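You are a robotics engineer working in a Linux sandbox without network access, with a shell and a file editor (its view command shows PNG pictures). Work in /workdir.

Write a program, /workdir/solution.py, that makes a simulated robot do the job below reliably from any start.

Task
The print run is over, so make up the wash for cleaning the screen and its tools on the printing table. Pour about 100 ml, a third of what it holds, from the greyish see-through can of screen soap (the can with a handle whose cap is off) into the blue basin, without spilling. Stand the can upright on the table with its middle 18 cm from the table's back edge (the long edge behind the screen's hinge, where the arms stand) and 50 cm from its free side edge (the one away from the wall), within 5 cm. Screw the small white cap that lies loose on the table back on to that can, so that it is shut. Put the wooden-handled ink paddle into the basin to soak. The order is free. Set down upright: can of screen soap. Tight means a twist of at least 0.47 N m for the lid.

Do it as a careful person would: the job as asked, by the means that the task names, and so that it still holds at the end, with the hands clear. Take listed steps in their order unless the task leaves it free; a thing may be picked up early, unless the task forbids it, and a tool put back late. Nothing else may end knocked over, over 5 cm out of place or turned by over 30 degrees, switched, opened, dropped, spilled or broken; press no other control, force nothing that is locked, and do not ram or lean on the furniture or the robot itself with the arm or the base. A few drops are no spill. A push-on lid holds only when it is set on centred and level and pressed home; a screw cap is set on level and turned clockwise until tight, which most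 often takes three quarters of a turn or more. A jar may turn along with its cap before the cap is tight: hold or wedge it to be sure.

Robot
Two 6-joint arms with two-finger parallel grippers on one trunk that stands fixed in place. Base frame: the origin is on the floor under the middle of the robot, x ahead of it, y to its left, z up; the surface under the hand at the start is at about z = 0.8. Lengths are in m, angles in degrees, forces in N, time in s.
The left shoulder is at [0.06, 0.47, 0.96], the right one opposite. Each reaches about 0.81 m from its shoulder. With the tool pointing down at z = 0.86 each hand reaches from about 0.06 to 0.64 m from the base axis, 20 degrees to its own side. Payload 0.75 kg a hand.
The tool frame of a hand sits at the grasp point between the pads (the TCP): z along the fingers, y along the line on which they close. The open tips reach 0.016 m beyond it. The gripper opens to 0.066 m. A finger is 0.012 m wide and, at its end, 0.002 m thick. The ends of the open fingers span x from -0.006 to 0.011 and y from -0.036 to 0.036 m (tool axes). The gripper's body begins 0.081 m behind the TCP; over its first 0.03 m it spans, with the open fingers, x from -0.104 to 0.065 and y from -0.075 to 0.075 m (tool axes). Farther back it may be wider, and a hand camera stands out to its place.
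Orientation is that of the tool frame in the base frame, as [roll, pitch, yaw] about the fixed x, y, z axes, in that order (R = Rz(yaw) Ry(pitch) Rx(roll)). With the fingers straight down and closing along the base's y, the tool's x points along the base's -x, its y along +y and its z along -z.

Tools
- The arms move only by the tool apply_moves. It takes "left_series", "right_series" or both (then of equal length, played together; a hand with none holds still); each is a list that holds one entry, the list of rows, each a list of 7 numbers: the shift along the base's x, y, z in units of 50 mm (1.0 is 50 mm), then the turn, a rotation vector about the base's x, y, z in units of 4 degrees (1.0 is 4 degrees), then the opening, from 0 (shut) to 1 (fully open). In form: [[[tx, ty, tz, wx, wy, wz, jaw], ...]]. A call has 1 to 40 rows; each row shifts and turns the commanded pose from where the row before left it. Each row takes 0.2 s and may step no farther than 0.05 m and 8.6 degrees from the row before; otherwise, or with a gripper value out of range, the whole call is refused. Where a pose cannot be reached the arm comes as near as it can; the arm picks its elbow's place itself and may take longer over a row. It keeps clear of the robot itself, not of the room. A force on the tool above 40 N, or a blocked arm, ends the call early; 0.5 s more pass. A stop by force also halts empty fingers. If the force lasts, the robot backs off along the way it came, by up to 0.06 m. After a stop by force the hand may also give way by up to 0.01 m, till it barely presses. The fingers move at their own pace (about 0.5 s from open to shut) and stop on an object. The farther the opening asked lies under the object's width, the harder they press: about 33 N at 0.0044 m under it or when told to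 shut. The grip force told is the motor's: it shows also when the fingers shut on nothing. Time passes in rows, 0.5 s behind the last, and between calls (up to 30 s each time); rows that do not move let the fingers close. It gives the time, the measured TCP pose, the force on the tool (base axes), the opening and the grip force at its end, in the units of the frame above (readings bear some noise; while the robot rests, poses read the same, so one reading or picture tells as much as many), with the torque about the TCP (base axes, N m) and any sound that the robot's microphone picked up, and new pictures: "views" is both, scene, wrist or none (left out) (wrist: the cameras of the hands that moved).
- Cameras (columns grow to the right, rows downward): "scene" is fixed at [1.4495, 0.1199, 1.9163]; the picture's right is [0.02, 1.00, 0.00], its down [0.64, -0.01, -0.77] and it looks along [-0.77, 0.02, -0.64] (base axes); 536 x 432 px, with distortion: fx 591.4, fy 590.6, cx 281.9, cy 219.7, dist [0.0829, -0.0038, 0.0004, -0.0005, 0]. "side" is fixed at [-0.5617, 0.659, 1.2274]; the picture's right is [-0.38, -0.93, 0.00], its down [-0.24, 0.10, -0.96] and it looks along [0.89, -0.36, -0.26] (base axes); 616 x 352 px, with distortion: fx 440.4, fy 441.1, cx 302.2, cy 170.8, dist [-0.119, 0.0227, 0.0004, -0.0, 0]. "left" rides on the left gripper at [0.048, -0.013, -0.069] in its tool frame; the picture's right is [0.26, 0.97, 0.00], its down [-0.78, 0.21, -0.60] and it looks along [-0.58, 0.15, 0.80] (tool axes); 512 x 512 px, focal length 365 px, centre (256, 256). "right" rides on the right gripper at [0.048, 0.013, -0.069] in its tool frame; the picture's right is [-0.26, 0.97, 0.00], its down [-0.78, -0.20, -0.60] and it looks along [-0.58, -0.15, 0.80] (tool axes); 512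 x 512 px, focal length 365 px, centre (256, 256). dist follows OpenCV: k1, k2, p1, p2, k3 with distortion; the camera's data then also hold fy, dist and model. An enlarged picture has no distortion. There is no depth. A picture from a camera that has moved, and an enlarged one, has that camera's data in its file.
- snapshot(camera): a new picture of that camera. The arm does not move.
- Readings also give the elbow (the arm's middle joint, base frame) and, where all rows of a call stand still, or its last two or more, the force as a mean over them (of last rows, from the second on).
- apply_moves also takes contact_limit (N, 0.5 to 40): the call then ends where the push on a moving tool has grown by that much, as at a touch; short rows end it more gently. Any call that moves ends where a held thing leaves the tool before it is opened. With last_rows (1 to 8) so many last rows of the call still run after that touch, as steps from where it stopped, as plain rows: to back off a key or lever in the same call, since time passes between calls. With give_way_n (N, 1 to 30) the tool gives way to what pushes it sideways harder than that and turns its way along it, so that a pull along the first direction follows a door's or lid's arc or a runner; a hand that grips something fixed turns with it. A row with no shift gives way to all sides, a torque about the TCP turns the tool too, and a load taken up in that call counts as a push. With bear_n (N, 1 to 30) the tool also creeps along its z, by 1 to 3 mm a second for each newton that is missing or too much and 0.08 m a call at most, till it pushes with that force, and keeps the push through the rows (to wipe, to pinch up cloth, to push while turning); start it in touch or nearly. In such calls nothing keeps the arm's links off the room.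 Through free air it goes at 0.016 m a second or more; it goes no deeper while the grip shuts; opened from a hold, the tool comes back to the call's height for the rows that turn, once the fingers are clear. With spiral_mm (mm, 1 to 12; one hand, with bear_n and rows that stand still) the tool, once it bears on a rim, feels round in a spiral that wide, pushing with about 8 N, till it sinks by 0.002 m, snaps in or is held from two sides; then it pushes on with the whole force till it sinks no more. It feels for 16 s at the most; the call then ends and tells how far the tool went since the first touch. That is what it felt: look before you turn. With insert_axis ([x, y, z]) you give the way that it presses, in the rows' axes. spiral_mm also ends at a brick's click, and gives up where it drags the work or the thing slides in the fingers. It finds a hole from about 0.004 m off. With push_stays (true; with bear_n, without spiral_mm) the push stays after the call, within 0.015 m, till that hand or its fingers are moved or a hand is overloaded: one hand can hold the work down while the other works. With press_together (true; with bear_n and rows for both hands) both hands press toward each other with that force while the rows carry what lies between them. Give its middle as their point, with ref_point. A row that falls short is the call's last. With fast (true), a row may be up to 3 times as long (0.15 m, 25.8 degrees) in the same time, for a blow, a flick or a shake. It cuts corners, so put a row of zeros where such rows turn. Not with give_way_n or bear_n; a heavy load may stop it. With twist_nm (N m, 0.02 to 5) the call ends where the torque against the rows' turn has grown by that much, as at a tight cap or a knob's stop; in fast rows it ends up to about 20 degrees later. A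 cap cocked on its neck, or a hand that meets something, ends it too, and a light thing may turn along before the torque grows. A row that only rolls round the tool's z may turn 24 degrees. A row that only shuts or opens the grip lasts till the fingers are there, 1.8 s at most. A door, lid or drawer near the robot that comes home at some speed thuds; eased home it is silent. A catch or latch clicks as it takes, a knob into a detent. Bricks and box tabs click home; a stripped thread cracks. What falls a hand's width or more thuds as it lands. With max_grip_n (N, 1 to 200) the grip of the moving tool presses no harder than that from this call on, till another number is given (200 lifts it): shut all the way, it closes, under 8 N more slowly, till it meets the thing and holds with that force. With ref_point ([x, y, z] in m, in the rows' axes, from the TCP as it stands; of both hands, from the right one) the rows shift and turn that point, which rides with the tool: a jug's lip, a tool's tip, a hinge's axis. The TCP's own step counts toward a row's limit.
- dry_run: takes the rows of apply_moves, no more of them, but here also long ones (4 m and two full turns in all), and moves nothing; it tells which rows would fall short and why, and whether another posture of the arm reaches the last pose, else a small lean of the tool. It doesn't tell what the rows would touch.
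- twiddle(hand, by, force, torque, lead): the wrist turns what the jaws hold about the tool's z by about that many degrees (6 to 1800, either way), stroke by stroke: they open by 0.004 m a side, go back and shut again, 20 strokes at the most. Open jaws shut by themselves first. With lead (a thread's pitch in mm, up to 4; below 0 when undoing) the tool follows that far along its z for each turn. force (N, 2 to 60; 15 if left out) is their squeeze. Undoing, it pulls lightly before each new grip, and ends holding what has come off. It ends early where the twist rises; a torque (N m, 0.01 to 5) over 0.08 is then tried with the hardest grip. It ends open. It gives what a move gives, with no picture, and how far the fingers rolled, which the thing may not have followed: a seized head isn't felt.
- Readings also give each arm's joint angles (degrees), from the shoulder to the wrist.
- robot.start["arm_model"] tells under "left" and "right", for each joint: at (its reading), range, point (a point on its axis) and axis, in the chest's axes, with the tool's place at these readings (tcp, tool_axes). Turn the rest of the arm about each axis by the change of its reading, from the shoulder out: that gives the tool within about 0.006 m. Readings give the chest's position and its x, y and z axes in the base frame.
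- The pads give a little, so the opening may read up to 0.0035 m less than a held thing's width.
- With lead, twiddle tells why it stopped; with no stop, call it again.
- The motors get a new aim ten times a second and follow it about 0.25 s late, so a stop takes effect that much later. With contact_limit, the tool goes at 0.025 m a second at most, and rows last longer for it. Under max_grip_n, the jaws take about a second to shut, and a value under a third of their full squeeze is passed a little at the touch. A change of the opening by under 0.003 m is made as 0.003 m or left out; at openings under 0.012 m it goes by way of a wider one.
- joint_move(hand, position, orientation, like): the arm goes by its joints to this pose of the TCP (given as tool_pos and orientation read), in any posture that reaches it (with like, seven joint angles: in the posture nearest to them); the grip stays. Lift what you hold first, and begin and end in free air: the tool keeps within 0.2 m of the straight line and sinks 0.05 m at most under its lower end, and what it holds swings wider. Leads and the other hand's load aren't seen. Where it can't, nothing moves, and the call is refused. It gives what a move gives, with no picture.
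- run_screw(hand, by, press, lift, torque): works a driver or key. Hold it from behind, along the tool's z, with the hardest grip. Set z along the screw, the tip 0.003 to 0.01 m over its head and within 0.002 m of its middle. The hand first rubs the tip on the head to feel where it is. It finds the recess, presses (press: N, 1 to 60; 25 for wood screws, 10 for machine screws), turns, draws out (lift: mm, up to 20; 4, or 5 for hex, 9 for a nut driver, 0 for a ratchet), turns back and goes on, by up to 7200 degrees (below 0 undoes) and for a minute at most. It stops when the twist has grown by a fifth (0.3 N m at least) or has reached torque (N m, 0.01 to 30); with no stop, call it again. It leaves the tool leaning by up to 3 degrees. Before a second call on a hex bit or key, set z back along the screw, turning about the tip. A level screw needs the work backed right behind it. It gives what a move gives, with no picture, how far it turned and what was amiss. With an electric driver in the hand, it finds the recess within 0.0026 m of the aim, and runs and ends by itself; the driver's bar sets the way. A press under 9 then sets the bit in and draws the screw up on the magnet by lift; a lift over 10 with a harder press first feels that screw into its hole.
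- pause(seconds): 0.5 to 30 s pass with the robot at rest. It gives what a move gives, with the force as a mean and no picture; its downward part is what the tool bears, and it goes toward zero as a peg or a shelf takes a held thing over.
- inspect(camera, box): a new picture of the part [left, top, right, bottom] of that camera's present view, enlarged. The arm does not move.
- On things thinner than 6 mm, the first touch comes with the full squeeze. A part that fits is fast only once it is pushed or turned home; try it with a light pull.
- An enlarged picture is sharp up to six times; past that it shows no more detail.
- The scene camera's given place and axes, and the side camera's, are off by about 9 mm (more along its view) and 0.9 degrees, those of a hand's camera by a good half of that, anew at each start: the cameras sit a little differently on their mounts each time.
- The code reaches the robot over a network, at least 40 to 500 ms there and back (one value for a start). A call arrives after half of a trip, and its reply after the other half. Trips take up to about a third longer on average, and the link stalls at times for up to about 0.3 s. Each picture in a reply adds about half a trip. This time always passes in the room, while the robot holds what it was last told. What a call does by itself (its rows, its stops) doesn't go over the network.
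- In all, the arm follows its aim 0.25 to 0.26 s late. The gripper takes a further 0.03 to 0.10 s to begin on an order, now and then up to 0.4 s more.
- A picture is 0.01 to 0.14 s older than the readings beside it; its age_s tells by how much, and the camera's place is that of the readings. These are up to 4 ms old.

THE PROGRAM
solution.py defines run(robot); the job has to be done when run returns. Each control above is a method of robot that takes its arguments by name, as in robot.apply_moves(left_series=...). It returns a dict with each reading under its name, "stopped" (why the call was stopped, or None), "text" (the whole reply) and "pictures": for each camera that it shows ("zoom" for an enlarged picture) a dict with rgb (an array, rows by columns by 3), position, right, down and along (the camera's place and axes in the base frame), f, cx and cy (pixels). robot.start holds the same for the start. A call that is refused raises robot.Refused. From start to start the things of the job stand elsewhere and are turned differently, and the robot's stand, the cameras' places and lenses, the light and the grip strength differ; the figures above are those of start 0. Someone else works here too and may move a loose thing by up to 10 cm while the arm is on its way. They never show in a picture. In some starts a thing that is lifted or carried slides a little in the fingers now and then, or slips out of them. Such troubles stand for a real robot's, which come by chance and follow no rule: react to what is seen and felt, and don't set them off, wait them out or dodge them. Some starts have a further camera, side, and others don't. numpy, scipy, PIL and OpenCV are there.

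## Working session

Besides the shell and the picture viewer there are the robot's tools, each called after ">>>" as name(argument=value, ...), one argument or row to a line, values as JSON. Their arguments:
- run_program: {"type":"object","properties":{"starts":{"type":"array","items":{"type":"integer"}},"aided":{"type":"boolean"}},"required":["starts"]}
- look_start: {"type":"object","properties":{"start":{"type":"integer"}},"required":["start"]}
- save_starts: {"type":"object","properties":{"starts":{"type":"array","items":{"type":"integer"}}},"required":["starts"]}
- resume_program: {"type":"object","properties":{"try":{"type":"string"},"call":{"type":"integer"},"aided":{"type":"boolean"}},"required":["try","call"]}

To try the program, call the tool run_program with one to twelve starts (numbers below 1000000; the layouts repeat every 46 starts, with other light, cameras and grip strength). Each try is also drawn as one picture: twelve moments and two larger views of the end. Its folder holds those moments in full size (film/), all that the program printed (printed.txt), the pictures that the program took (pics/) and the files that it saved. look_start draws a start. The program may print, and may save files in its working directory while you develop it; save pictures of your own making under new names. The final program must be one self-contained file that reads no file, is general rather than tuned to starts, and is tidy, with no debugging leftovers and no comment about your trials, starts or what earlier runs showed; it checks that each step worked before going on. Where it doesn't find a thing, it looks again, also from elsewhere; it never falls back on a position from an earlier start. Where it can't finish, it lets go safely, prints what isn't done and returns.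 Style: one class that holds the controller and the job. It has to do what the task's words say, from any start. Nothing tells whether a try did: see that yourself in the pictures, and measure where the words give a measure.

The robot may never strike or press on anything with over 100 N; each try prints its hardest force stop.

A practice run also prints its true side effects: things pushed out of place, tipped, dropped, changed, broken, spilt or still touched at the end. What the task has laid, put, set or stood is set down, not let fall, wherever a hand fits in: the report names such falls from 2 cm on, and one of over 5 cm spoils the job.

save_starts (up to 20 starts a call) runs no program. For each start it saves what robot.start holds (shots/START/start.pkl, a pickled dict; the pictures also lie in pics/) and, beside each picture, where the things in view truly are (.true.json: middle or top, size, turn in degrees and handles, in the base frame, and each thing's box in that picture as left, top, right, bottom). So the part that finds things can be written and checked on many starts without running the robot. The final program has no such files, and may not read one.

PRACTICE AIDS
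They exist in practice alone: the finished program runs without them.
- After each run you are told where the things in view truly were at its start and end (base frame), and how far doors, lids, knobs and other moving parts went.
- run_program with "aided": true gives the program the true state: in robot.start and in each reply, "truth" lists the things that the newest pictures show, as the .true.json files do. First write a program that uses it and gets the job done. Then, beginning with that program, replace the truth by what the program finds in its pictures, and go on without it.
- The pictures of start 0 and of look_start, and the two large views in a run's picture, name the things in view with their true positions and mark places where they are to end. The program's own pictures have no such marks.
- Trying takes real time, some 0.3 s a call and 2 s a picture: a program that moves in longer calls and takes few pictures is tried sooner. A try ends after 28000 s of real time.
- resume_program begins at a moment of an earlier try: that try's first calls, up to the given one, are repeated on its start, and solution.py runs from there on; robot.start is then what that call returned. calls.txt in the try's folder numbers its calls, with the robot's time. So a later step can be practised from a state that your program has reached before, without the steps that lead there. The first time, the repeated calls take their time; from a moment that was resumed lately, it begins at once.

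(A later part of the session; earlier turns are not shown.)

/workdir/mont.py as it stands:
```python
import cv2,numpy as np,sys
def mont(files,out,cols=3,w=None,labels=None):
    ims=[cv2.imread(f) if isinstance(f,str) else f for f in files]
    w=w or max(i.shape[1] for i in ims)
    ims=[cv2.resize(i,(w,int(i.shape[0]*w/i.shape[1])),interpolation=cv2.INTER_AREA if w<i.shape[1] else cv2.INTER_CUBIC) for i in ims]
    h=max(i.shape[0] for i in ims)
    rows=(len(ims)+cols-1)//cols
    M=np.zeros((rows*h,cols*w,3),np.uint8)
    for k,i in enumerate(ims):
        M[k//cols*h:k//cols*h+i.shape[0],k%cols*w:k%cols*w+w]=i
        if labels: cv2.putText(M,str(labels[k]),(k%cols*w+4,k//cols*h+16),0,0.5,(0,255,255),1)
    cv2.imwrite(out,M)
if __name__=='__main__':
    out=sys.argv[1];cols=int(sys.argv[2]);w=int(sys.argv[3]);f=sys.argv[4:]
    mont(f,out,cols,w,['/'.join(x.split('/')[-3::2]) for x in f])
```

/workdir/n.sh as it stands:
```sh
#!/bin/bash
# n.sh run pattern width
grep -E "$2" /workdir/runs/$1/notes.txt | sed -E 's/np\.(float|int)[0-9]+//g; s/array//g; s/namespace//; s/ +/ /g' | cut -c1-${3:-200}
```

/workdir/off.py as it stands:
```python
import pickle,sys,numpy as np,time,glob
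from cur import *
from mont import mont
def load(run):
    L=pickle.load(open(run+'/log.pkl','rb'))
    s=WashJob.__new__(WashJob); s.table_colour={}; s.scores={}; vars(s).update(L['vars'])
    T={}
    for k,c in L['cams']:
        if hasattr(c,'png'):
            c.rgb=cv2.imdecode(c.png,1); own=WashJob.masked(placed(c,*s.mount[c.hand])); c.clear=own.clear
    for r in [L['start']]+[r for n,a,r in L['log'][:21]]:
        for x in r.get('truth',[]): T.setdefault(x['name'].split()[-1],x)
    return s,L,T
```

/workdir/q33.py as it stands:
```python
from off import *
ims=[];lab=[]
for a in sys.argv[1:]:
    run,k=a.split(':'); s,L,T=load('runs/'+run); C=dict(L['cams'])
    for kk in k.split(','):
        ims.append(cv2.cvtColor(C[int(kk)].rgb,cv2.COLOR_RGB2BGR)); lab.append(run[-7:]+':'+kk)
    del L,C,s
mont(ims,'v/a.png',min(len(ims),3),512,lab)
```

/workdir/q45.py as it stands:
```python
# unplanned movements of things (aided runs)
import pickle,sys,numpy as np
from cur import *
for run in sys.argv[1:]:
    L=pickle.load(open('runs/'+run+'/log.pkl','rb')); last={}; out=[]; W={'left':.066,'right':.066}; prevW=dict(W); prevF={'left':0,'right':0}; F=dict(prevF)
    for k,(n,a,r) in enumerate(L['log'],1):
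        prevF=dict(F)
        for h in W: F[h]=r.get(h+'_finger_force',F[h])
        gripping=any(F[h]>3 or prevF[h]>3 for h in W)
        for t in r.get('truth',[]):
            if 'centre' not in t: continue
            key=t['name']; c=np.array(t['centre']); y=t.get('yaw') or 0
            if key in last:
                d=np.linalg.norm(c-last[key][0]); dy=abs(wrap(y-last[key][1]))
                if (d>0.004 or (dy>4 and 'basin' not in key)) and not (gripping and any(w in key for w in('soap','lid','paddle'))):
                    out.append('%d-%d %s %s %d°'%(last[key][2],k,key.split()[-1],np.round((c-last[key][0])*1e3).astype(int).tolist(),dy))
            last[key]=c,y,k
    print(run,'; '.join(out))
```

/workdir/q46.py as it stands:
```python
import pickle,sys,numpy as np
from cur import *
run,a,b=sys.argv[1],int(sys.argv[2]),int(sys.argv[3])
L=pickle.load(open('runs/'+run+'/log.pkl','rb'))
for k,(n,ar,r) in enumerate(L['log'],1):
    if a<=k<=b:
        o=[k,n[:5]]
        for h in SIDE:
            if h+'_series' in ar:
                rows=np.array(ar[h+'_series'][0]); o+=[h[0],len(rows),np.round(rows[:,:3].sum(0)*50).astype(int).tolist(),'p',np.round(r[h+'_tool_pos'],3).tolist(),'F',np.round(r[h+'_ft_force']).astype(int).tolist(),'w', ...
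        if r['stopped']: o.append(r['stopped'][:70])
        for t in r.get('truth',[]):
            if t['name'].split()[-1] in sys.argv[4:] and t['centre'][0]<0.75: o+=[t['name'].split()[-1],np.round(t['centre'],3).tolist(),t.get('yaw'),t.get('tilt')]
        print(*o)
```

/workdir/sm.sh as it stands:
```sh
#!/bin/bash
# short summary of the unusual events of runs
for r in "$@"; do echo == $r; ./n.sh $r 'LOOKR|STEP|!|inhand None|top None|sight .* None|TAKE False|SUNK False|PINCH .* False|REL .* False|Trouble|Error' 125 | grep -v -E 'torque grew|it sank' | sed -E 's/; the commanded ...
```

>>> run_program(
  starts=[12,21,27,10,20,38],
  aided=true,
)

```text
start 12: the program ran to its end; ended at 638 s after 334 calls; force stops 0; side effects: none; picture: runs/026_start12/film.png
truly, at the start (base frame, m): can of screen soap middle [0.52, -0.174, 0.881], turned 5.0 degrees; blue basin middle [0.428, 0.325, 0.856], turned -174.0 degrees; back strip of the printing table top [0.395, 0.08, 0.8], turned 90.0 degrees; ink paddle middle [0.33, -0.05, 0.806], turned 90.0 degrees; lid middle [0.42, -0.16, 0.808], turned 90.0 degrees
truly, at the end (base frame, m): can of screen soap middle [0.452, -0.005, 0.881], turned 87.0 degrees; blue basin middle [0.429, 0.327, 0.856], turned -173.0 degrees; back strip of the printing table top [0.395, 0.08, 0.8], turned 90.0 degrees; ink paddle middle [0.429, 0.327, 0.812], turned 75.0 degrees; roll of grey tape middle [0.572, -0.4, 0.812], turned 90.0 degrees
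127 ml 4 []

start 21: the program ran to its end; ended at 778 s after 413 calls; force stops 0; side effects: none; picture: runs/026_start21/film.png
truly, at the start (base frame, m): can of screen soap middle [0.518, -0.051, 0.881], turned 172.0 degrees; blue basin middle [0.421, 0.428, 0.856], turned 85.0 degrees; back strip of the printing table top [0.395, 0.13, 0.8], turned 90.0 degrees; ink paddle middle [0.346, -0.016, 0.806], turned 96.0 degrees; lid middle [0.42, -0.11, 0.808], turned 90.0 degrees
truly, at the end (base frame, m): can of screen soap middle [0.443, 0.036, 0.881], turned 128.0 degrees; blue basin middle [0.422, 0.428, 0.856], turned 85.0 degrees; back strip of the printing table top [0.395, 0.13, 0.8], turned 90.0 degrees; ink paddle middle [0.421, 0.43, 0.81], turned -151.0 degrees; roll of grey tape middle [0.572, -0.35, 0.812], turned 90.0 degrees
98 ml 4 []

start 27: the program ran to its end; ended at 685 s after 427 calls; force stops 0; side effects: none; picture: runs/026_start27/film.png
truly, at the start (base frame, m): can of screen soap middle [0.429, -0.005, 0.881], turned 103.0 degrees; blue basin middle [0.396, 0.361, 0.856], turned 93.0 degrees; back strip of the printing table top [0.395, 0.13, 0.8], turned 90.0 degrees; ink paddle middle [0.327, -0.089, 0.806], turned -90.0 degrees; lid middle [0.42, -0.11, 0.808], turned 90.0 degrees
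truly, at the end (base frame, m): can of screen soap middle [0.459, 0.043, 0.881], turned 87.0 degrees; blue basin middle [0.404, 0.367, 0.856], turned 92.0 degrees; back strip of the printing table top [0.395, 0.13, 0.8], turned 90.0 degrees; ink paddle middle [0.408, 0.366, 0.811], turned 45.0 degrees; roll of grey tape middle [0.572, -0.35, 0.812], turned 90.0 degrees
98 ml 4 []

start 10: the program ran to its end; ended at 505 s after 302 calls; force stops 0; side effects: none; picture: runs/026_start10/film.png
truly, at the start (base frame, m): can of screen soap middle [0.443, 0.037, 0.881], turned 15.0 degrees; blue basin middle [0.419, 0.441, 0.856], turned 84.0 degrees; back strip of the printing table top [0.395, 0.18, 0.8], turned 90.0 degrees; ink paddle middle [0.293, 0.117, 0.806], turned 95.0 degrees
truly, at the end (base frame, m): can of screen soap middle [0.444, 0.086, 0.881], turned 77.0 degrees; blue basin middle [0.414, 0.432, 0.856], turned 84.0 degrees; back strip of the printing table top [0.395, 0.18, 0.8], turned 90.0 degrees; ink paddle middle [0.415, 0.432, 0.81], turned 59.0 degrees
95 ml 4 []

start 20: the program ran to its end; ended at 690 s after 351 calls; force stops 0; side effects: none; picture: runs/026_start20/film.png
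truly, at the start (base frame, m): can of screen soap middle [0.511, 0.04, 0.881], turned 89.0 degrees; blue basin middle [0.405, 0.456, 0.856], turned 75.0 degrees; back strip of the printing table top [0.395, 0.18, 0.8], turned 90.0 degrees; ink paddle middle [0.317, 0.032, 0.806], turned -117.0 degrees
truly, at the end (base frame, m): can of screen soap middle [0.456, 0.091, 0.881], turned 80.0 degrees; blue basin middle [0.401, 0.455, 0.856], turned 75.0 degrees; back strip of the printing table top [0.395, 0.18, 0.8], turned 90.0 degrees; ink paddle middle [0.402, 0.447, 0.812], turned 3.0 degrees; lid middle [0.453, 0.077, 0.959], turned 57.0 degrees
101 ml 4 []

start 38: the program ran to its end; ended at 678 s after 349 calls; force stops 3, the hardest at 40 N; side effects: none; picture: runs/026_start38/film.png
truly, at the start (base frame, m): can of screen soap middle [0.504, 0.011, 0.881], turned 86.0 degrees; blue basin middle [0.433, 0.397, 0.856], turned 178.0 degrees; back strip of the printing table top [0.395, 0.23, 0.8], turned 90.0 degrees; ink paddle middle [0.336, 0.012, 0.806], turned 105.0 degrees; lid middle [0.42, -0.01, 0.808], turned 90.0 degrees
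truly, at the end (base frame, m): can of screen soap middle [0.466, 0.136, 0.881], turned 8.0 degrees; blue basin middle [0.433, 0.397, 0.856], turned 178.0 degrees; back strip of the printing table top [0.395, 0.23, 0.8], turned 90.0 degrees; ink paddle middle [0.37, -0.057, 0.806], turned 104.0 degrees; lid middle [0.39, -0.287, 0.808], turned 77.0 degrees
113 ml 2 ['Not done: soak the paddle, because the left arm was stopped on its way.', 'Not done: screw the cap on, because there is no way to move the can to where it is needed.']
```

```bash
cd /workdir && ./sm.sh $(ls runs | grep ^026_); python3 q45.py $(ls runs | grep ^026_) | sed -E 's/[0-9]+-[0-9]+ lid \[-?4[0-9][0-9], [^;]*;? ?//g'; ./n.sh 026_start12 'pool|slide|basin' 150 | head -20; ./n.sh 026_start38 'MOVE|STEP|!|cost|PINCH|Trouble|pool' 200 | tail -32
```

```text
== 026_start10
0 STEP survey;22 STEP pour;100 None ['right hand out of reach: row 1 (row 1: the arm is stretched;;101 None ['right hand out of reach: row 1 (row 1: the arm is stretched;;113 STEP soak_paddle;139 STEP cap_can;201 top None 0.23;204 REL handle False lid-axis [ 43.5 -216.5 8. ] tilt 0 ;204 LOOKROUND;275 STEP stand_can;
== 026_start12
0 STEP survey;21 STEP pour;116 STEP soak_paddle;172 STEP cap_can;313 STEP stand_can;
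== 026_start20
0 STEP survey;22 STEP pour;114 None ['right hand out of reach: row 1 (row 1: the arm is stretched;;115 None ['right hand out of reach: row 1 (row 1: the arm is stretched;;127 STEP soak_paddle;176 STEP cap_can;324 STEP stand_can;
== 026_start21
0 STEP survey;21 STEP pour;136 STEP soak_paddle;174 stopped in row 9 (left hand): the held thing left the tool;177 SUNK False;177 LOOKROUND;200 sight paddle None 0.5448 2;202 PINCH paddle False left p [0.3325 0.0369 1.0115];202 LOOKROUND;251 STEP cap_can;387 STEP stand_can;
== 026_start27
0 STEP survey;21 STEP pour;66 stopped in row 5 (left hand): the held thing left the tool;68 LOOKROUND;180 STEP soak_paddle;202 None ['right hand out of reach: row 14 (row 14: the arm is stretche;203 None ['right hand out of reach: row 1 (row 1: the arm is stretched;;204 None ['right hand out of reach: row 1 (row 1: the arm is stretched;;205 None ['right hand out of reach: row 1 (row 1: the arm is stretched;;239 STEP cap_can;368 STEP stand_can;378 stopped in row 1 (right hand): the held thing left the tool;381 LOOKROUND;
== 026_start38
0 STEP survey;21 STEP pour;22 None ['right hand out of reach: row 1 (row 1: the arm is stretched; s;23 None ['right hand out of reach: row 1 (row 1: the arm is stretched; s;91 stopped in row 4 (left hand): the held thing left the tool;94 LOOKROUND;189 None ['right hand out of reach: row 1 (row 1: the arm is stretched;;190 None ['right hand out of reach: row 1 (row 1: the arm is stretched;;202 STEP soak_paddle;209 PINCH paddle False left p [0.3359 0.0058 1.0312];209 LOOKROUND;231 stopped in row 6 (left hand): the force on the tool passed its limit at 40 N (the readings are from a;232 None ['left hand out of reach: row 5 (row 5: the arm is stretched; ;233 stopped in row 12 (left hand): the force on the tool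 passed its limit at 40 N (the readings are from ;234 None ['left hand out of reach: row 4 (row 4: the arm is stretched; ;235 stopped in row 10 (left hand): the force on the tool passed its limit at 40 N (the readings are from ;236 None ['left hand out of reach: row 8 (row 8: the arm is stretched; ; raise Trouble(f"the {hand} arm was stopped on its way");<run_path>.Trouble: the left arm was stopped on its way;236 STEP cap_can;249 stopped in row 5 (left hand): the held thing left the tool;253 LOOKROUND; raise Trouble("there is no way to move the can to where it is needed");<run_path>.Trouble: there is no way to move the can to where it is needed;326 STEP stand_can;
026_start10 134-135 basin [-4, -6, 0] 0°
026_start12 
026_start20 
026_start21 
026_start27 233-234 basin [6, 3, 0] 1°; 
026_start38 204-205 paddle [26, -53, 0] 0°; 205-206 paddle [8, -16, 0] 1°
[19 29] basin [0.439 0.326 0.8 ] 0.849 [0.428, 0.325, 0.856]
[21 38] ERR basin [11 1] can (([ 3, -3]), -2) at [ 0.5056 -0.1753 0.8 ] 5.0 tilt 0 pad (([2, 3]), -1) cap [ 3 -2]
[60 108] slide -0.0038 0.7 0.0305
[67 125] basin [0.436 0.323 0.8 ] 0.6279 [0.428, 0.325, 0.856]
[68 125] slide -0.0043 0.69 0.0302
[72 134] pool 74.5 70 0 0 0.0297
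[74 135] pool 76.5 72 0 0 0.0297
[76 137] pool 78.4 74 0 0 0.0297
[78 139] pool 80.6 76 0 0 0.0297
[80 140] pool 82.3 78 0 0 0.0297
[82 142] pool 84.7 80 0 0 0.0297
[84 144] pool 86.3 82 0 0 0.0297
[86 145] pool 88.5 84 0 0 0.0297
[88 147] pool 90.1 85 0 0 0.0297
[90 149] pool 92.5 88 0 0 0.0297
[94 156] pool 94.0 89 21 21 0.0297
[97 163] pool 96.4 92 59 59 0.0297
[100 170] pool 98.3 94 59 85 0.0297
[103 177] pool 99.8 95 102 127 0.0297
[116 208] ERR basin [11 1] can (([ 4, -1]), -2) at [ 0.4595 -0.0638 0.8 ] -21.0 tilt 0 pad (([2, 3]), -1) cap [ 3 -2]
[187 348] pool 96.6 96 102 113 0.0286
[189 355] ! apply_moves None ['right hand out of reach, approached as far as the arm can: row 1 (row 1: the arm is stretched; short by 0.022 m and 2.0 degrees)']
[190 356] ! apply_moves None ['right hand out of reach, approached as far as the arm can: row 1 (row 1: the arm is stretched; short by 0.019 m and 0.0 degrees)']
[202 382] STEP soak_paddle
[202 382] paddle cost 0.6974
[202 382] MOVE None
[209 400] PINCH paddle False left p [0.3359 0.0058 1.0312] lag [ 0.7 -0.8 -12.8] [3.1 1.3 0.8] F [-5.2, 9.8, -10.3] T [-0.35, -0.14, -0.02] w 0.0659 0.0 q [-58 29 54 -4 85 17]
[230 441] paddle cost 0.8863
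[230 441] MOVE ('left', (345), (4), ([0.51, 0.15, 0.8 ]), (15))
[231 445] ! apply_moves stopped in row 6 (left hand): the force on the tool passed its limit at 40 N (the readings are from after the stop); the commanded pose is now the measured one ['stopped in row
[232 447] ! apply_moves None ['left hand out of reach, approached as far as the arm can: row 5 (row 5: the arm is stretched; short by 0.006 m and 0.0 degrees)']
[233 450] ! apply_moves stopped in row 12 (left hand): the force on the tool passed its limit at 40 N (the readings are from after the stop); the commanded pose is now the measured one ['stopped in ro
[234 452] ! apply_moves None ['left hand out of reach, approached as far as the arm can: row 4 (row 4: the arm is stretched; short by 0.005 m and 0.0 degrees)']
[235 455] ! apply_moves stopped in row 10 (left hand): the force on the tool passed its limit at 40 N (the readings are from after the stop); the commanded pose is now the measured one ['stopped in ro
[236 457] ! apply_moves None ['left hand out of reach, approached as far as the arm can: row 8 (row 8: the arm is stretched; short by 0.006 m and 0.0 degrees)']
 k = self.choose_pinch(p[:, None], R[:, None], costs, ends)
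 self.arrange(lambda places, _: costs_with(places).min(1)[:, None])
 raise Trouble(f"the {hand} arm was stopped on its way")
<run_path>.Trouble: the left arm was stopped on its way
[236 457] STEP cap_can
[236 457] MOVE ('left', (345), (5), ([0.51, 0.13, 0.8 ]), (30))
[249 480] ! apply_moves stopped in row 5 (left hand): the held thing left the tool; the commanded pose is now the measured one ['stopped in row 5 (left hand): the held thing left the tool; the command
[274 532] MOVE ('left', (345), (5), ([0.51, 0.13, 0.8 ]), (30))
[301 581] MOVE None
[316 609] PINCH cap True right p [ 0.4192 -0.0168 0.8169] lag [ 1.2 -2.6 0.8] [ 0.1 -0.2 0.5] F [1.6, 1.3, 4.1] T [-0.28, 0.1, 0.07] w 0.0365 32.8 q [ 49 45 69 9 52 148]
 self.arrange(self.capping_costs)
 m=super().plan_move(*a); s.note('MOVE',m); return m
 raise Trouble("there is no way to move the can to where it is needed")
<run_path>.Trouble: there is no way to move the can to where it is needed
[326 628] STEP stand_can
[326 628] MOVE ('left', (0), (3), ([0.45, 0.13, 0.8 ]), (0))
[348 670] MOVE None
```

```bash
cd /workdir && python3 q46.py 026_start38 228 237 | cut -c1-220; ./n.sh 026_start38 'ERR|look left' 170 | awk -F'[][ ]' '$2>=200 && $2<=240'; ./n.sh 026_start10 'top|look|REL|MOVE' 170 | awk -F'[][ ]' '$2>=190 && $2<=232' | grep -v -E '^\[2(0[5-9]|1[0-9]|2[0-2])'; python3 q46.py 026_start21 170 178 paddle | cut -c1-220;  ./n.sh 026_start21 'ERR|sight|cost' 170 | awk -F'[][ ]' '$2>=160 && $2<=240'; python3 q33.py 026_start10:198,201 026_start21:200 026_start38:230; python3 - <<'E'
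import pickle
L=pickle.load(open('runs/026_start12/log.pkl','rb'))
for t in L['log'][104][2]['truth']: print(t)
E
```

```text
228 apply r 10 [-201, -107, 55] p [0.272, -0.447, 1.128] F [11, 2, 10] w 0.0656 q [4, -25, 101, 2, 106, 1]
229 apply l 16 [230, -375, -63] p [0.505, 0.079, 1.057] F [-15, 12, -6] w 0.0659 q [36, 40, 34, 17, 87, 114]
230 snaps
231 apply l 40 [10, -42, -9] p [0.512, 0.082, 1.071] F [-6, 3, 0] w 0.0659 q [38, 40, 30, 9, 88, 91] stopped in row 6 (left hand): the force on the tool passed its limit a
232 apply l 7 [0, 0, 40] p [0.51, 0.084, 1.092] F [-12, 8, -4] w 0.0659 q [38, 45, 15, 9, 97, 93]
233 apply l 37 [2, -50, -44] p [0.538, 0.078, 1.042] F [-12, 11, -7] w 0.0659 q [42, 44, 30, -10, 83, 28] stopped in row 12 (left hand): the force on the tool passed its limit 
234 apply l 7 [0, 0, 40] p [0.537, 0.08, 1.068] F [-6, 6, -1] w 0.0659 q [42, 49, 13, -9, 93, 27]
235 apply l 27 [-25, -46, -19] p [0.554, 0.071, 1.041] F [-8, 9, -3] w 0.0659 q [46, 44, 33, -24, 76, -22] stopped in row 10 (left hand): the force on the tool passed its limit 
236 apply l 8 [0, 0, 40] p [0.552, 0.075, 1.076] F [-9, 9, -2] w 0.0659 q [46, 50, 15, -24, 87, -26]
237 apply l 20 [-40, -41, 2] p [0.516, 0.031, 1.058] F [13, -20, -1] w 0.0659 q [56, 27, 78, -80, 41, -88]
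[202 382] look left 766 [ 0.9 -1.5 2.2] [-0.3 -1. -0.7]
[202 382] ERR basin [-2 -3] can (([ 0, -2]), 1) at [0.5118 0.0349 0.8 ] -24.0 tilt 0 pad (([-1, -2]), 0) cap [ 1 -2]
[204 390] look left 564 [-0.7 -2.4 -0.9] [-0.1 0. -0.9]
[206 392] look left 200 [-0. -2. -1.1] [-0.1 -0.1 -0.7]
[212 405] look left 458 [-2.3 0.4 -0.8] [-1.1 0.4 -1.4]
[214 409] look left 1054 [-1.4 -2.4 -0. ] [-0.2 0.6 -1.3]
[216 412] look left 854 [-1.3 -0.7 -0.7] [-0.6 0.5 -1.3]
[218 415] look left 661 [-1.7 -1.4 -0.4] [-0.8 0.4 -1.2]
[230 441] look left 682 [-1.1 -1. -0.6] [-0. 0.2 -1.5]
[230 441] ERR basin [-5 -3] can (([-1, -2]), 0) at [0.5118 0.0349 0.8 ] -24.0 tilt 0 pad (([ 0, -1]), 0) cap [ 1 -2]
[236 457] ERR basin [-5 -3] can (([-1, -2]), 0) at [0.5118 0.0349 0.8 ] -24.0 tilt 0 pad (([ 0, -1]), 0) cap [ 1 -2]
[238 462] look left 298 [ 2.5 1.9 -1.7] [1. 0.2 0.2]
[240 466] look left 204 [ 3.6 1.7 -0.9] [ 1.1 -0. 0.5]
[192 317] look right 65 [-7.8 3.4 -6.7] [-3.9 -1.1 2.6]
[198 326] look right 239 [-5.2 5.3 -6.5] [-4. -1.1 1.9]
[198 326] top [ 0.3441 -0.1204 0.9645] 0.74 yaw 88 9 88.0
[198 326] MOVE None
[198 326] MOVE None
[201 334] look left 63 [-18.3 3.4 -13.3] [ 3.6 3.1 -3.1]
[201 334] top None 0.23 yaw 88 9 88.0
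[204 339] REL handle False lid-axis [ 43.5 -216.5 8. ] tilt 0 can yaw 88.0 0 [ 0.3445 -0.1225 0.8 ] rel -26.0
[224 370] look right 1324 [1.3 4.4 5. ] [-2.1 -3.4 -1. ]
[224 370] top [ 0.3444 -0.1201 0.9699] 0.75 yaw -91.875 9 88.0
[224 370] MOVE None
[224 370] MOVE None
[227 379] look left 87 [-16.8 -5.2 -13.2] [ 5.4 3.9 -3.7]
[227 379] top [ 0.3448 -0.1199 0.9666] 0.46 yaw 93 9 88.0
[230 383] look left 215 [-20.3 -9.3 -7.7] [ 2.5 4.2 -4.9]
[230 383] top [ 0.3445 -0.1229 0.9648] 0.83 yaw 93 9 88.0
170 apply l 2 [1, -1, 0] p [0.348, -0.031, 0.817] F [-10, 16, 3] w 0.0656 q [57, 43, 74, 14, 45, -36] paddle [0.346, -0.016, 0.806] 96.0 0
171 apply l 4 [0, 0, 0] p [0.348, -0.032, 0.817] F [-5, 7, 2] w 0.0188 q [57, 43, 74, 14, 45, -36] paddle [0.346, -0.017, 0.806] 96.0 0
172 apply l 7 [0, 0, 90] p [0.348, -0.033, 0.881] F [1, -1, -10] w 0.0188 q [57, 39, 68, 12, 57, -32] paddle [0.345, -0.017, 0.868] 96.0 1
173 apply l 3 [0, 0, 26] p [0.348, -0.034, 0.909] F [-1, 1, -10] w 0.0188 q [57, 38, 65, 11, 62, -31] paddle [0.345, -0.018, 0.896] 96.0 1
174 apply l 35 [77, 485, 92] p [0.367, 0.043, 1.0] F [1, -1, 1] w 0.0 q [54, 21, 75, 2, 65, -5] stopped in row 9 (left hand): the held thing left the tool; the comman paddle [0.324, 0.044, 0.806] 145.0 180
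175 snaps paddle [0.324, 0.044, 0.806] 145.0 180
176 apply l 4 [0, 0, 0] p [0.367, 0.043, 1.0] F [1, 0, 1] w 0.066 q [54, 21, 75, 2, 65, -5] paddle [0.324, 0.044, 0.806] 145.0 180
177 apply l 3 [0, 0, 22] p [0.367, 0.042, 1.016] F [-7, 10, -7] w 0.066 q [54, 21, 72, 2, 69, -5] paddle [0.324, 0.044, 0.806] 145.0 180
178 apply l 13 [-98, 410, 95] p [0.274, 0.451, 1.12] F [10, -2, 7] w 0.066 q [6, -26, 104, -1, 102, 6] paddle [0.324, 0.044, 0.806] 145.0 180
[161 290] sight paddle (place=([ 0.3478, -0.0158, 0.8 ]), yaw=(95)) 0.7177 2
[163 292] sight paddle (place=([ 0.3478, -0.0158, 0.8 ]), yaw=(96)) 0.6263 2
[195 344] sight paddle (place=([0.3262, 0.043 , 0.8 ]), yaw=(146)) 0.8585 1
[195 344] sight cap (place=([ 0.4225, -0.113 , 0.8 ]), yaw=0) 0.9149 1
[198 353] ERR basin [ 3 -4] can (([ 4, -1]), 2) at [0.5064 0.1114 0.8 ] -158.0 tilt 0 pad (([ 2, -1]), 1) cap [ 3 -3]
[198 353] paddle cost 0.622
[200 358] sight paddle None 0.5448 2
[220 393] sight paddle (place=([0.3262, 0.0418, 0.8 ]), yaw=(145)) 0.8549 1
[220 393] sight cap (place=([ 0.4225, -0.113 , 0.8 ]), yaw=0) 0.9187 1
[223 402] ERR basin [ 3 -4] can (([ 4, -1]), 2) at [0.5064 0.1114 0.8 ] -158.0 tilt 0 pad (([ 2, -2]), 0) cap [ 3 -3]
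[223 402] paddle cost 0.7543
[225 413] sight paddle (place=([0.3274, 0.0406, 0.8 ]), yaw=(145)) 0.8158 2
[227 416] sight paddle (place=([0.3274, 0.0406, 0.8 ]), yaw=(145)) 0.7525 2
{'name': 'can of screen soap', 'centre': [0.466, 0.33, 1.036], 'size': [0.115, 0.086, 0.163], 'yaw': -14.0, 'tilt': 4, 'foot_top_z': [0.951, 1.121]}
{'name': 'blue basin', 'centre': [0.428, 0.325, 0.856], 'size': [0.304, 0.296, 0.113], 'yaw': -174.0, 'tilt': 0, 'foot_top_z': [0.8, 0.913]}
{'name': 'back strip of the printing table', 'top': [0.395, 0.08, 0.8], 'size': [1.1, 0.25], 'yaw': 90.0}
{'name': 'ink paddle', 'centre': [0.33, -0.05, 0.806], 'size': [0.22, 0.036, 0.012], 'yaw': 90.0, 'tilt': 0, 'foot_top_z': [0.8, 0.812]}
{'name': 'strip of yellow tape', 'centre': [0.714, 0.277, 0.846], 'size': [0.078, 0.016, 0.0], 'yaw': 76.0, 'tilt': 0, 'foot_top_z': [0.846, 0.846]}
{'name': 'short red squeegee', 'centre': [0.694, 0.439, 0.81], 'size': [0.15, 0.086, 0.02], 'yaw': -170.0, 'tilt': 0, 'foot_top_z': [0.8, 0.82]}
{'name': 'lid', 'centre': [0.828, 0.472, 0.958], 'size': [0.038, 0.038, 0.016], 'yaw': 52.0, 'tilt': 0, 'foot_top_z': [0.95, 0.966]}
{'name': 'roll of grey tape', 'centre': [0.572, -0.4, 0.812], 'size': [0.08, 0.078, 0.024], 'yaw': 90.0, 'tilt': 0, 'foot_top_z': [0.8, 0.824]}
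```

View /workdir/v/a.png

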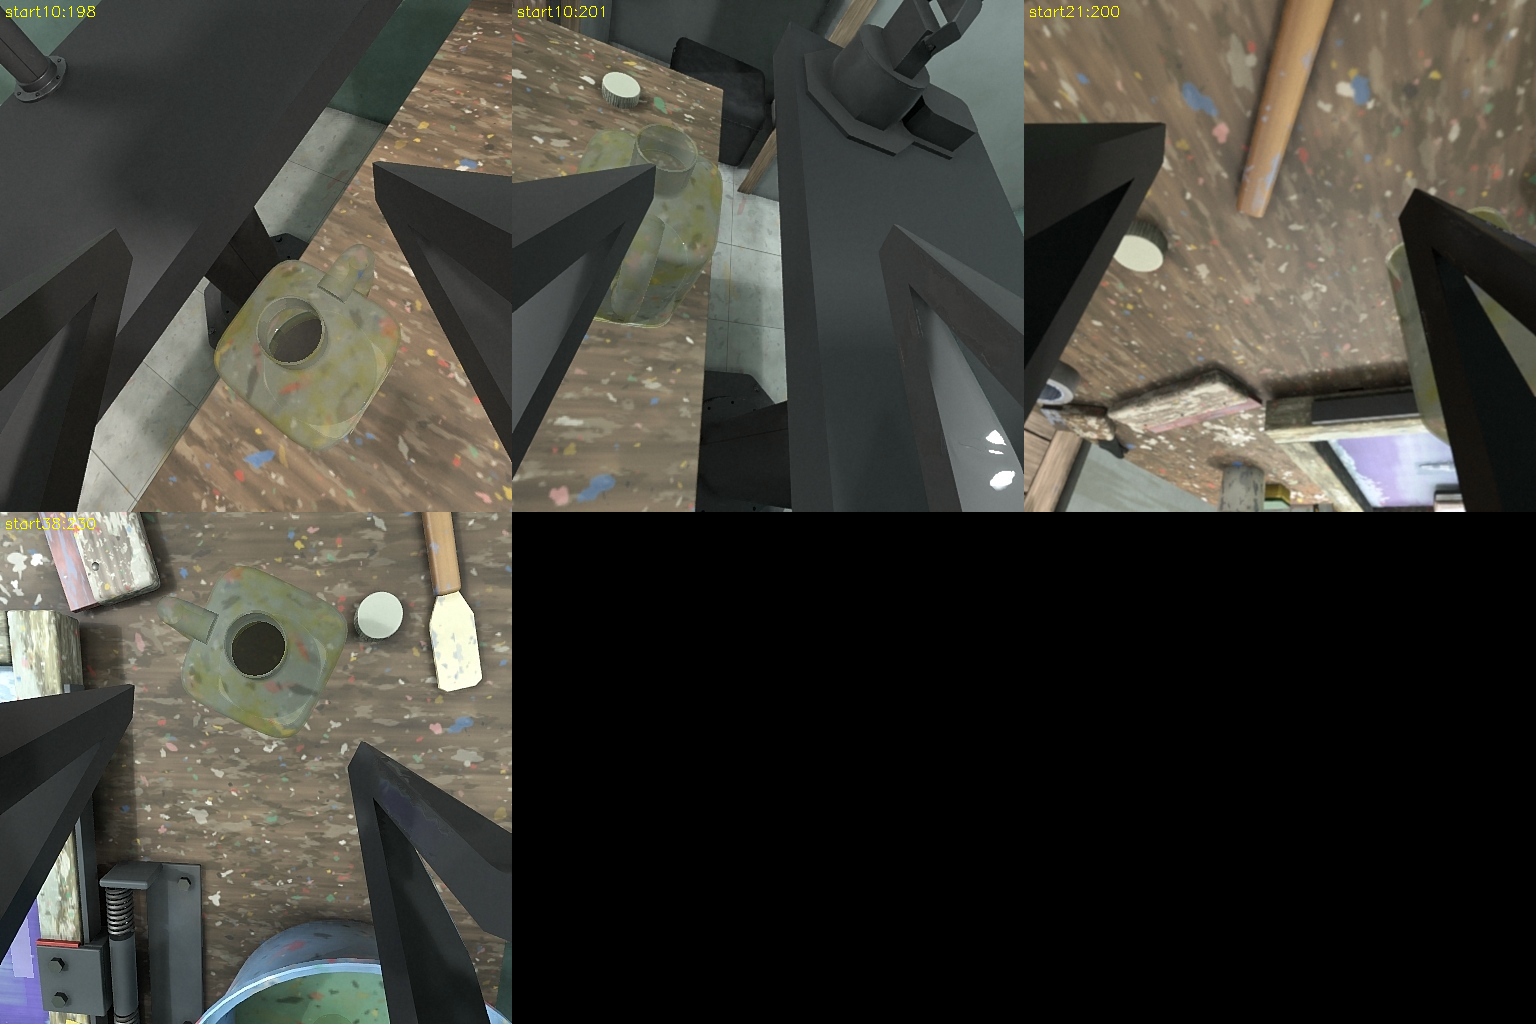

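```bash
cd /workdir && for r in $(ls runs | grep -E '^026_'); do echo $r $(./n.sh $r 'pool' 80 | awk '$6>0 || $7>0 {printf "%s(%s):%s/%s  ",$4,$5,$6,$7}'); done; for r in $(ls runs | grep -E '^02[45]_'); do echo $r $(./n.sh $r '\] pool' 80 | awk '{printf "%s:r%s+%s=%s  ",$4,$6,$7,$9}'); done; ls runs/026_start12/pics | grep zoom | tail -9; python3 - <<'E'
import cv2,glob
from mont import mont
fs=sorted(glob.glob('runs/026_start12/pics/*zoom*.png'))[-6:]
mont([cv2.imread(f) for f in fs],'v/a.png',3,420,[f[-14:] for f in fs])
E
```

```text
026_start10 96.3(91):36/36 98.4(93):65/65 100.6(95):90/95
026_start12 94.0(89):21/21 96.4(92):59/59 98.3(94):59/85 99.8(95):102/127
026_start20 86.7(89):12/12 88.5(91):37/37 90.7(93):66/66 92.8(95):66/95 93.3(95):67/101
026_start21 92.9(89):26/26 95.2(91):59/59 97.0(93):90/90 97.5(94):91/98
026_start27 94.9(90):37/37 97.0(92):64/64 99.1(94):86/93 99.5(95):86/98
026_start38 88.4(88):6/6 90.9(90):27/27 92.7(92):51/51 94.7(94):67/78 96.6(96):102/113
024_start135
024_start15 92.7:r44.5+16=16 95.1:r81.5+38=54 96.9:r97.5+23=78 98.7:r97.5+0=103
024_start24 92.3:r66.0+36=36 94.6:r89.5+30=66 96.8:r90.0+1=95
024_start3 90.5:r46.5+18=18 93.0:r75.0+28=46 95.0:r99.0+34=80 96.7:r102.0+5=103
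024_start43 86.3:r55.0+25=25 88.5:r75.5+22=47 90.1:r100.0+35=82 92.0:r109.5+16=107
024_start9 88.2:r47.5+19=19 90.2:r68.0+19=38 92.4:r101.5+47=84 93.3:r102.0+1=96
025_start12 92.3:r36.5+11=11 94.1:r60.0+19=30 96.2:r90.5+38=67 98.5:r106.0+25=98
025_start135 86.3:r68.5+38=38 88.8:r88.5+26=64 90.6:r89.0+1=89 91.8:r89.0+0=105
025_start17 91.2:r61.5+31=31 93.8:r92.0+38=69 95.6:r92.5+1=94 96.1:r93.0+1=101
025_start21 92.2:r48.0+19=19 93.9:r69.0+20=39 96.1:r92.0+30=69 98.3:r107.5+25=98
025_start27 92.3:r42.5+15=15 94.7:r71.5+27=42 96.5:r94.5+31=73 98.9:r111.0+28=106
025_start29 93.9:r61.5+31=31 95.9:r91.5+38=69 98.5:r110.0+31=103
025_start36 90.0:r43.5+16=16 92.4:r73.5+29=44 94.2:r85.5+16=60 96.6:r108.5+37=97
025_start6 92.2:r65.0+35=35 94.1:r86.0+26=61 96.4:r106.5+32=93 97.1:r106.0+0=102
114_zoom.png
117_zoom.json
117_zoom.png
120_zoom.json
120_zoom.png
124_zoom.json
124_zoom.png
128_zoom.json
128_zoom.png
```

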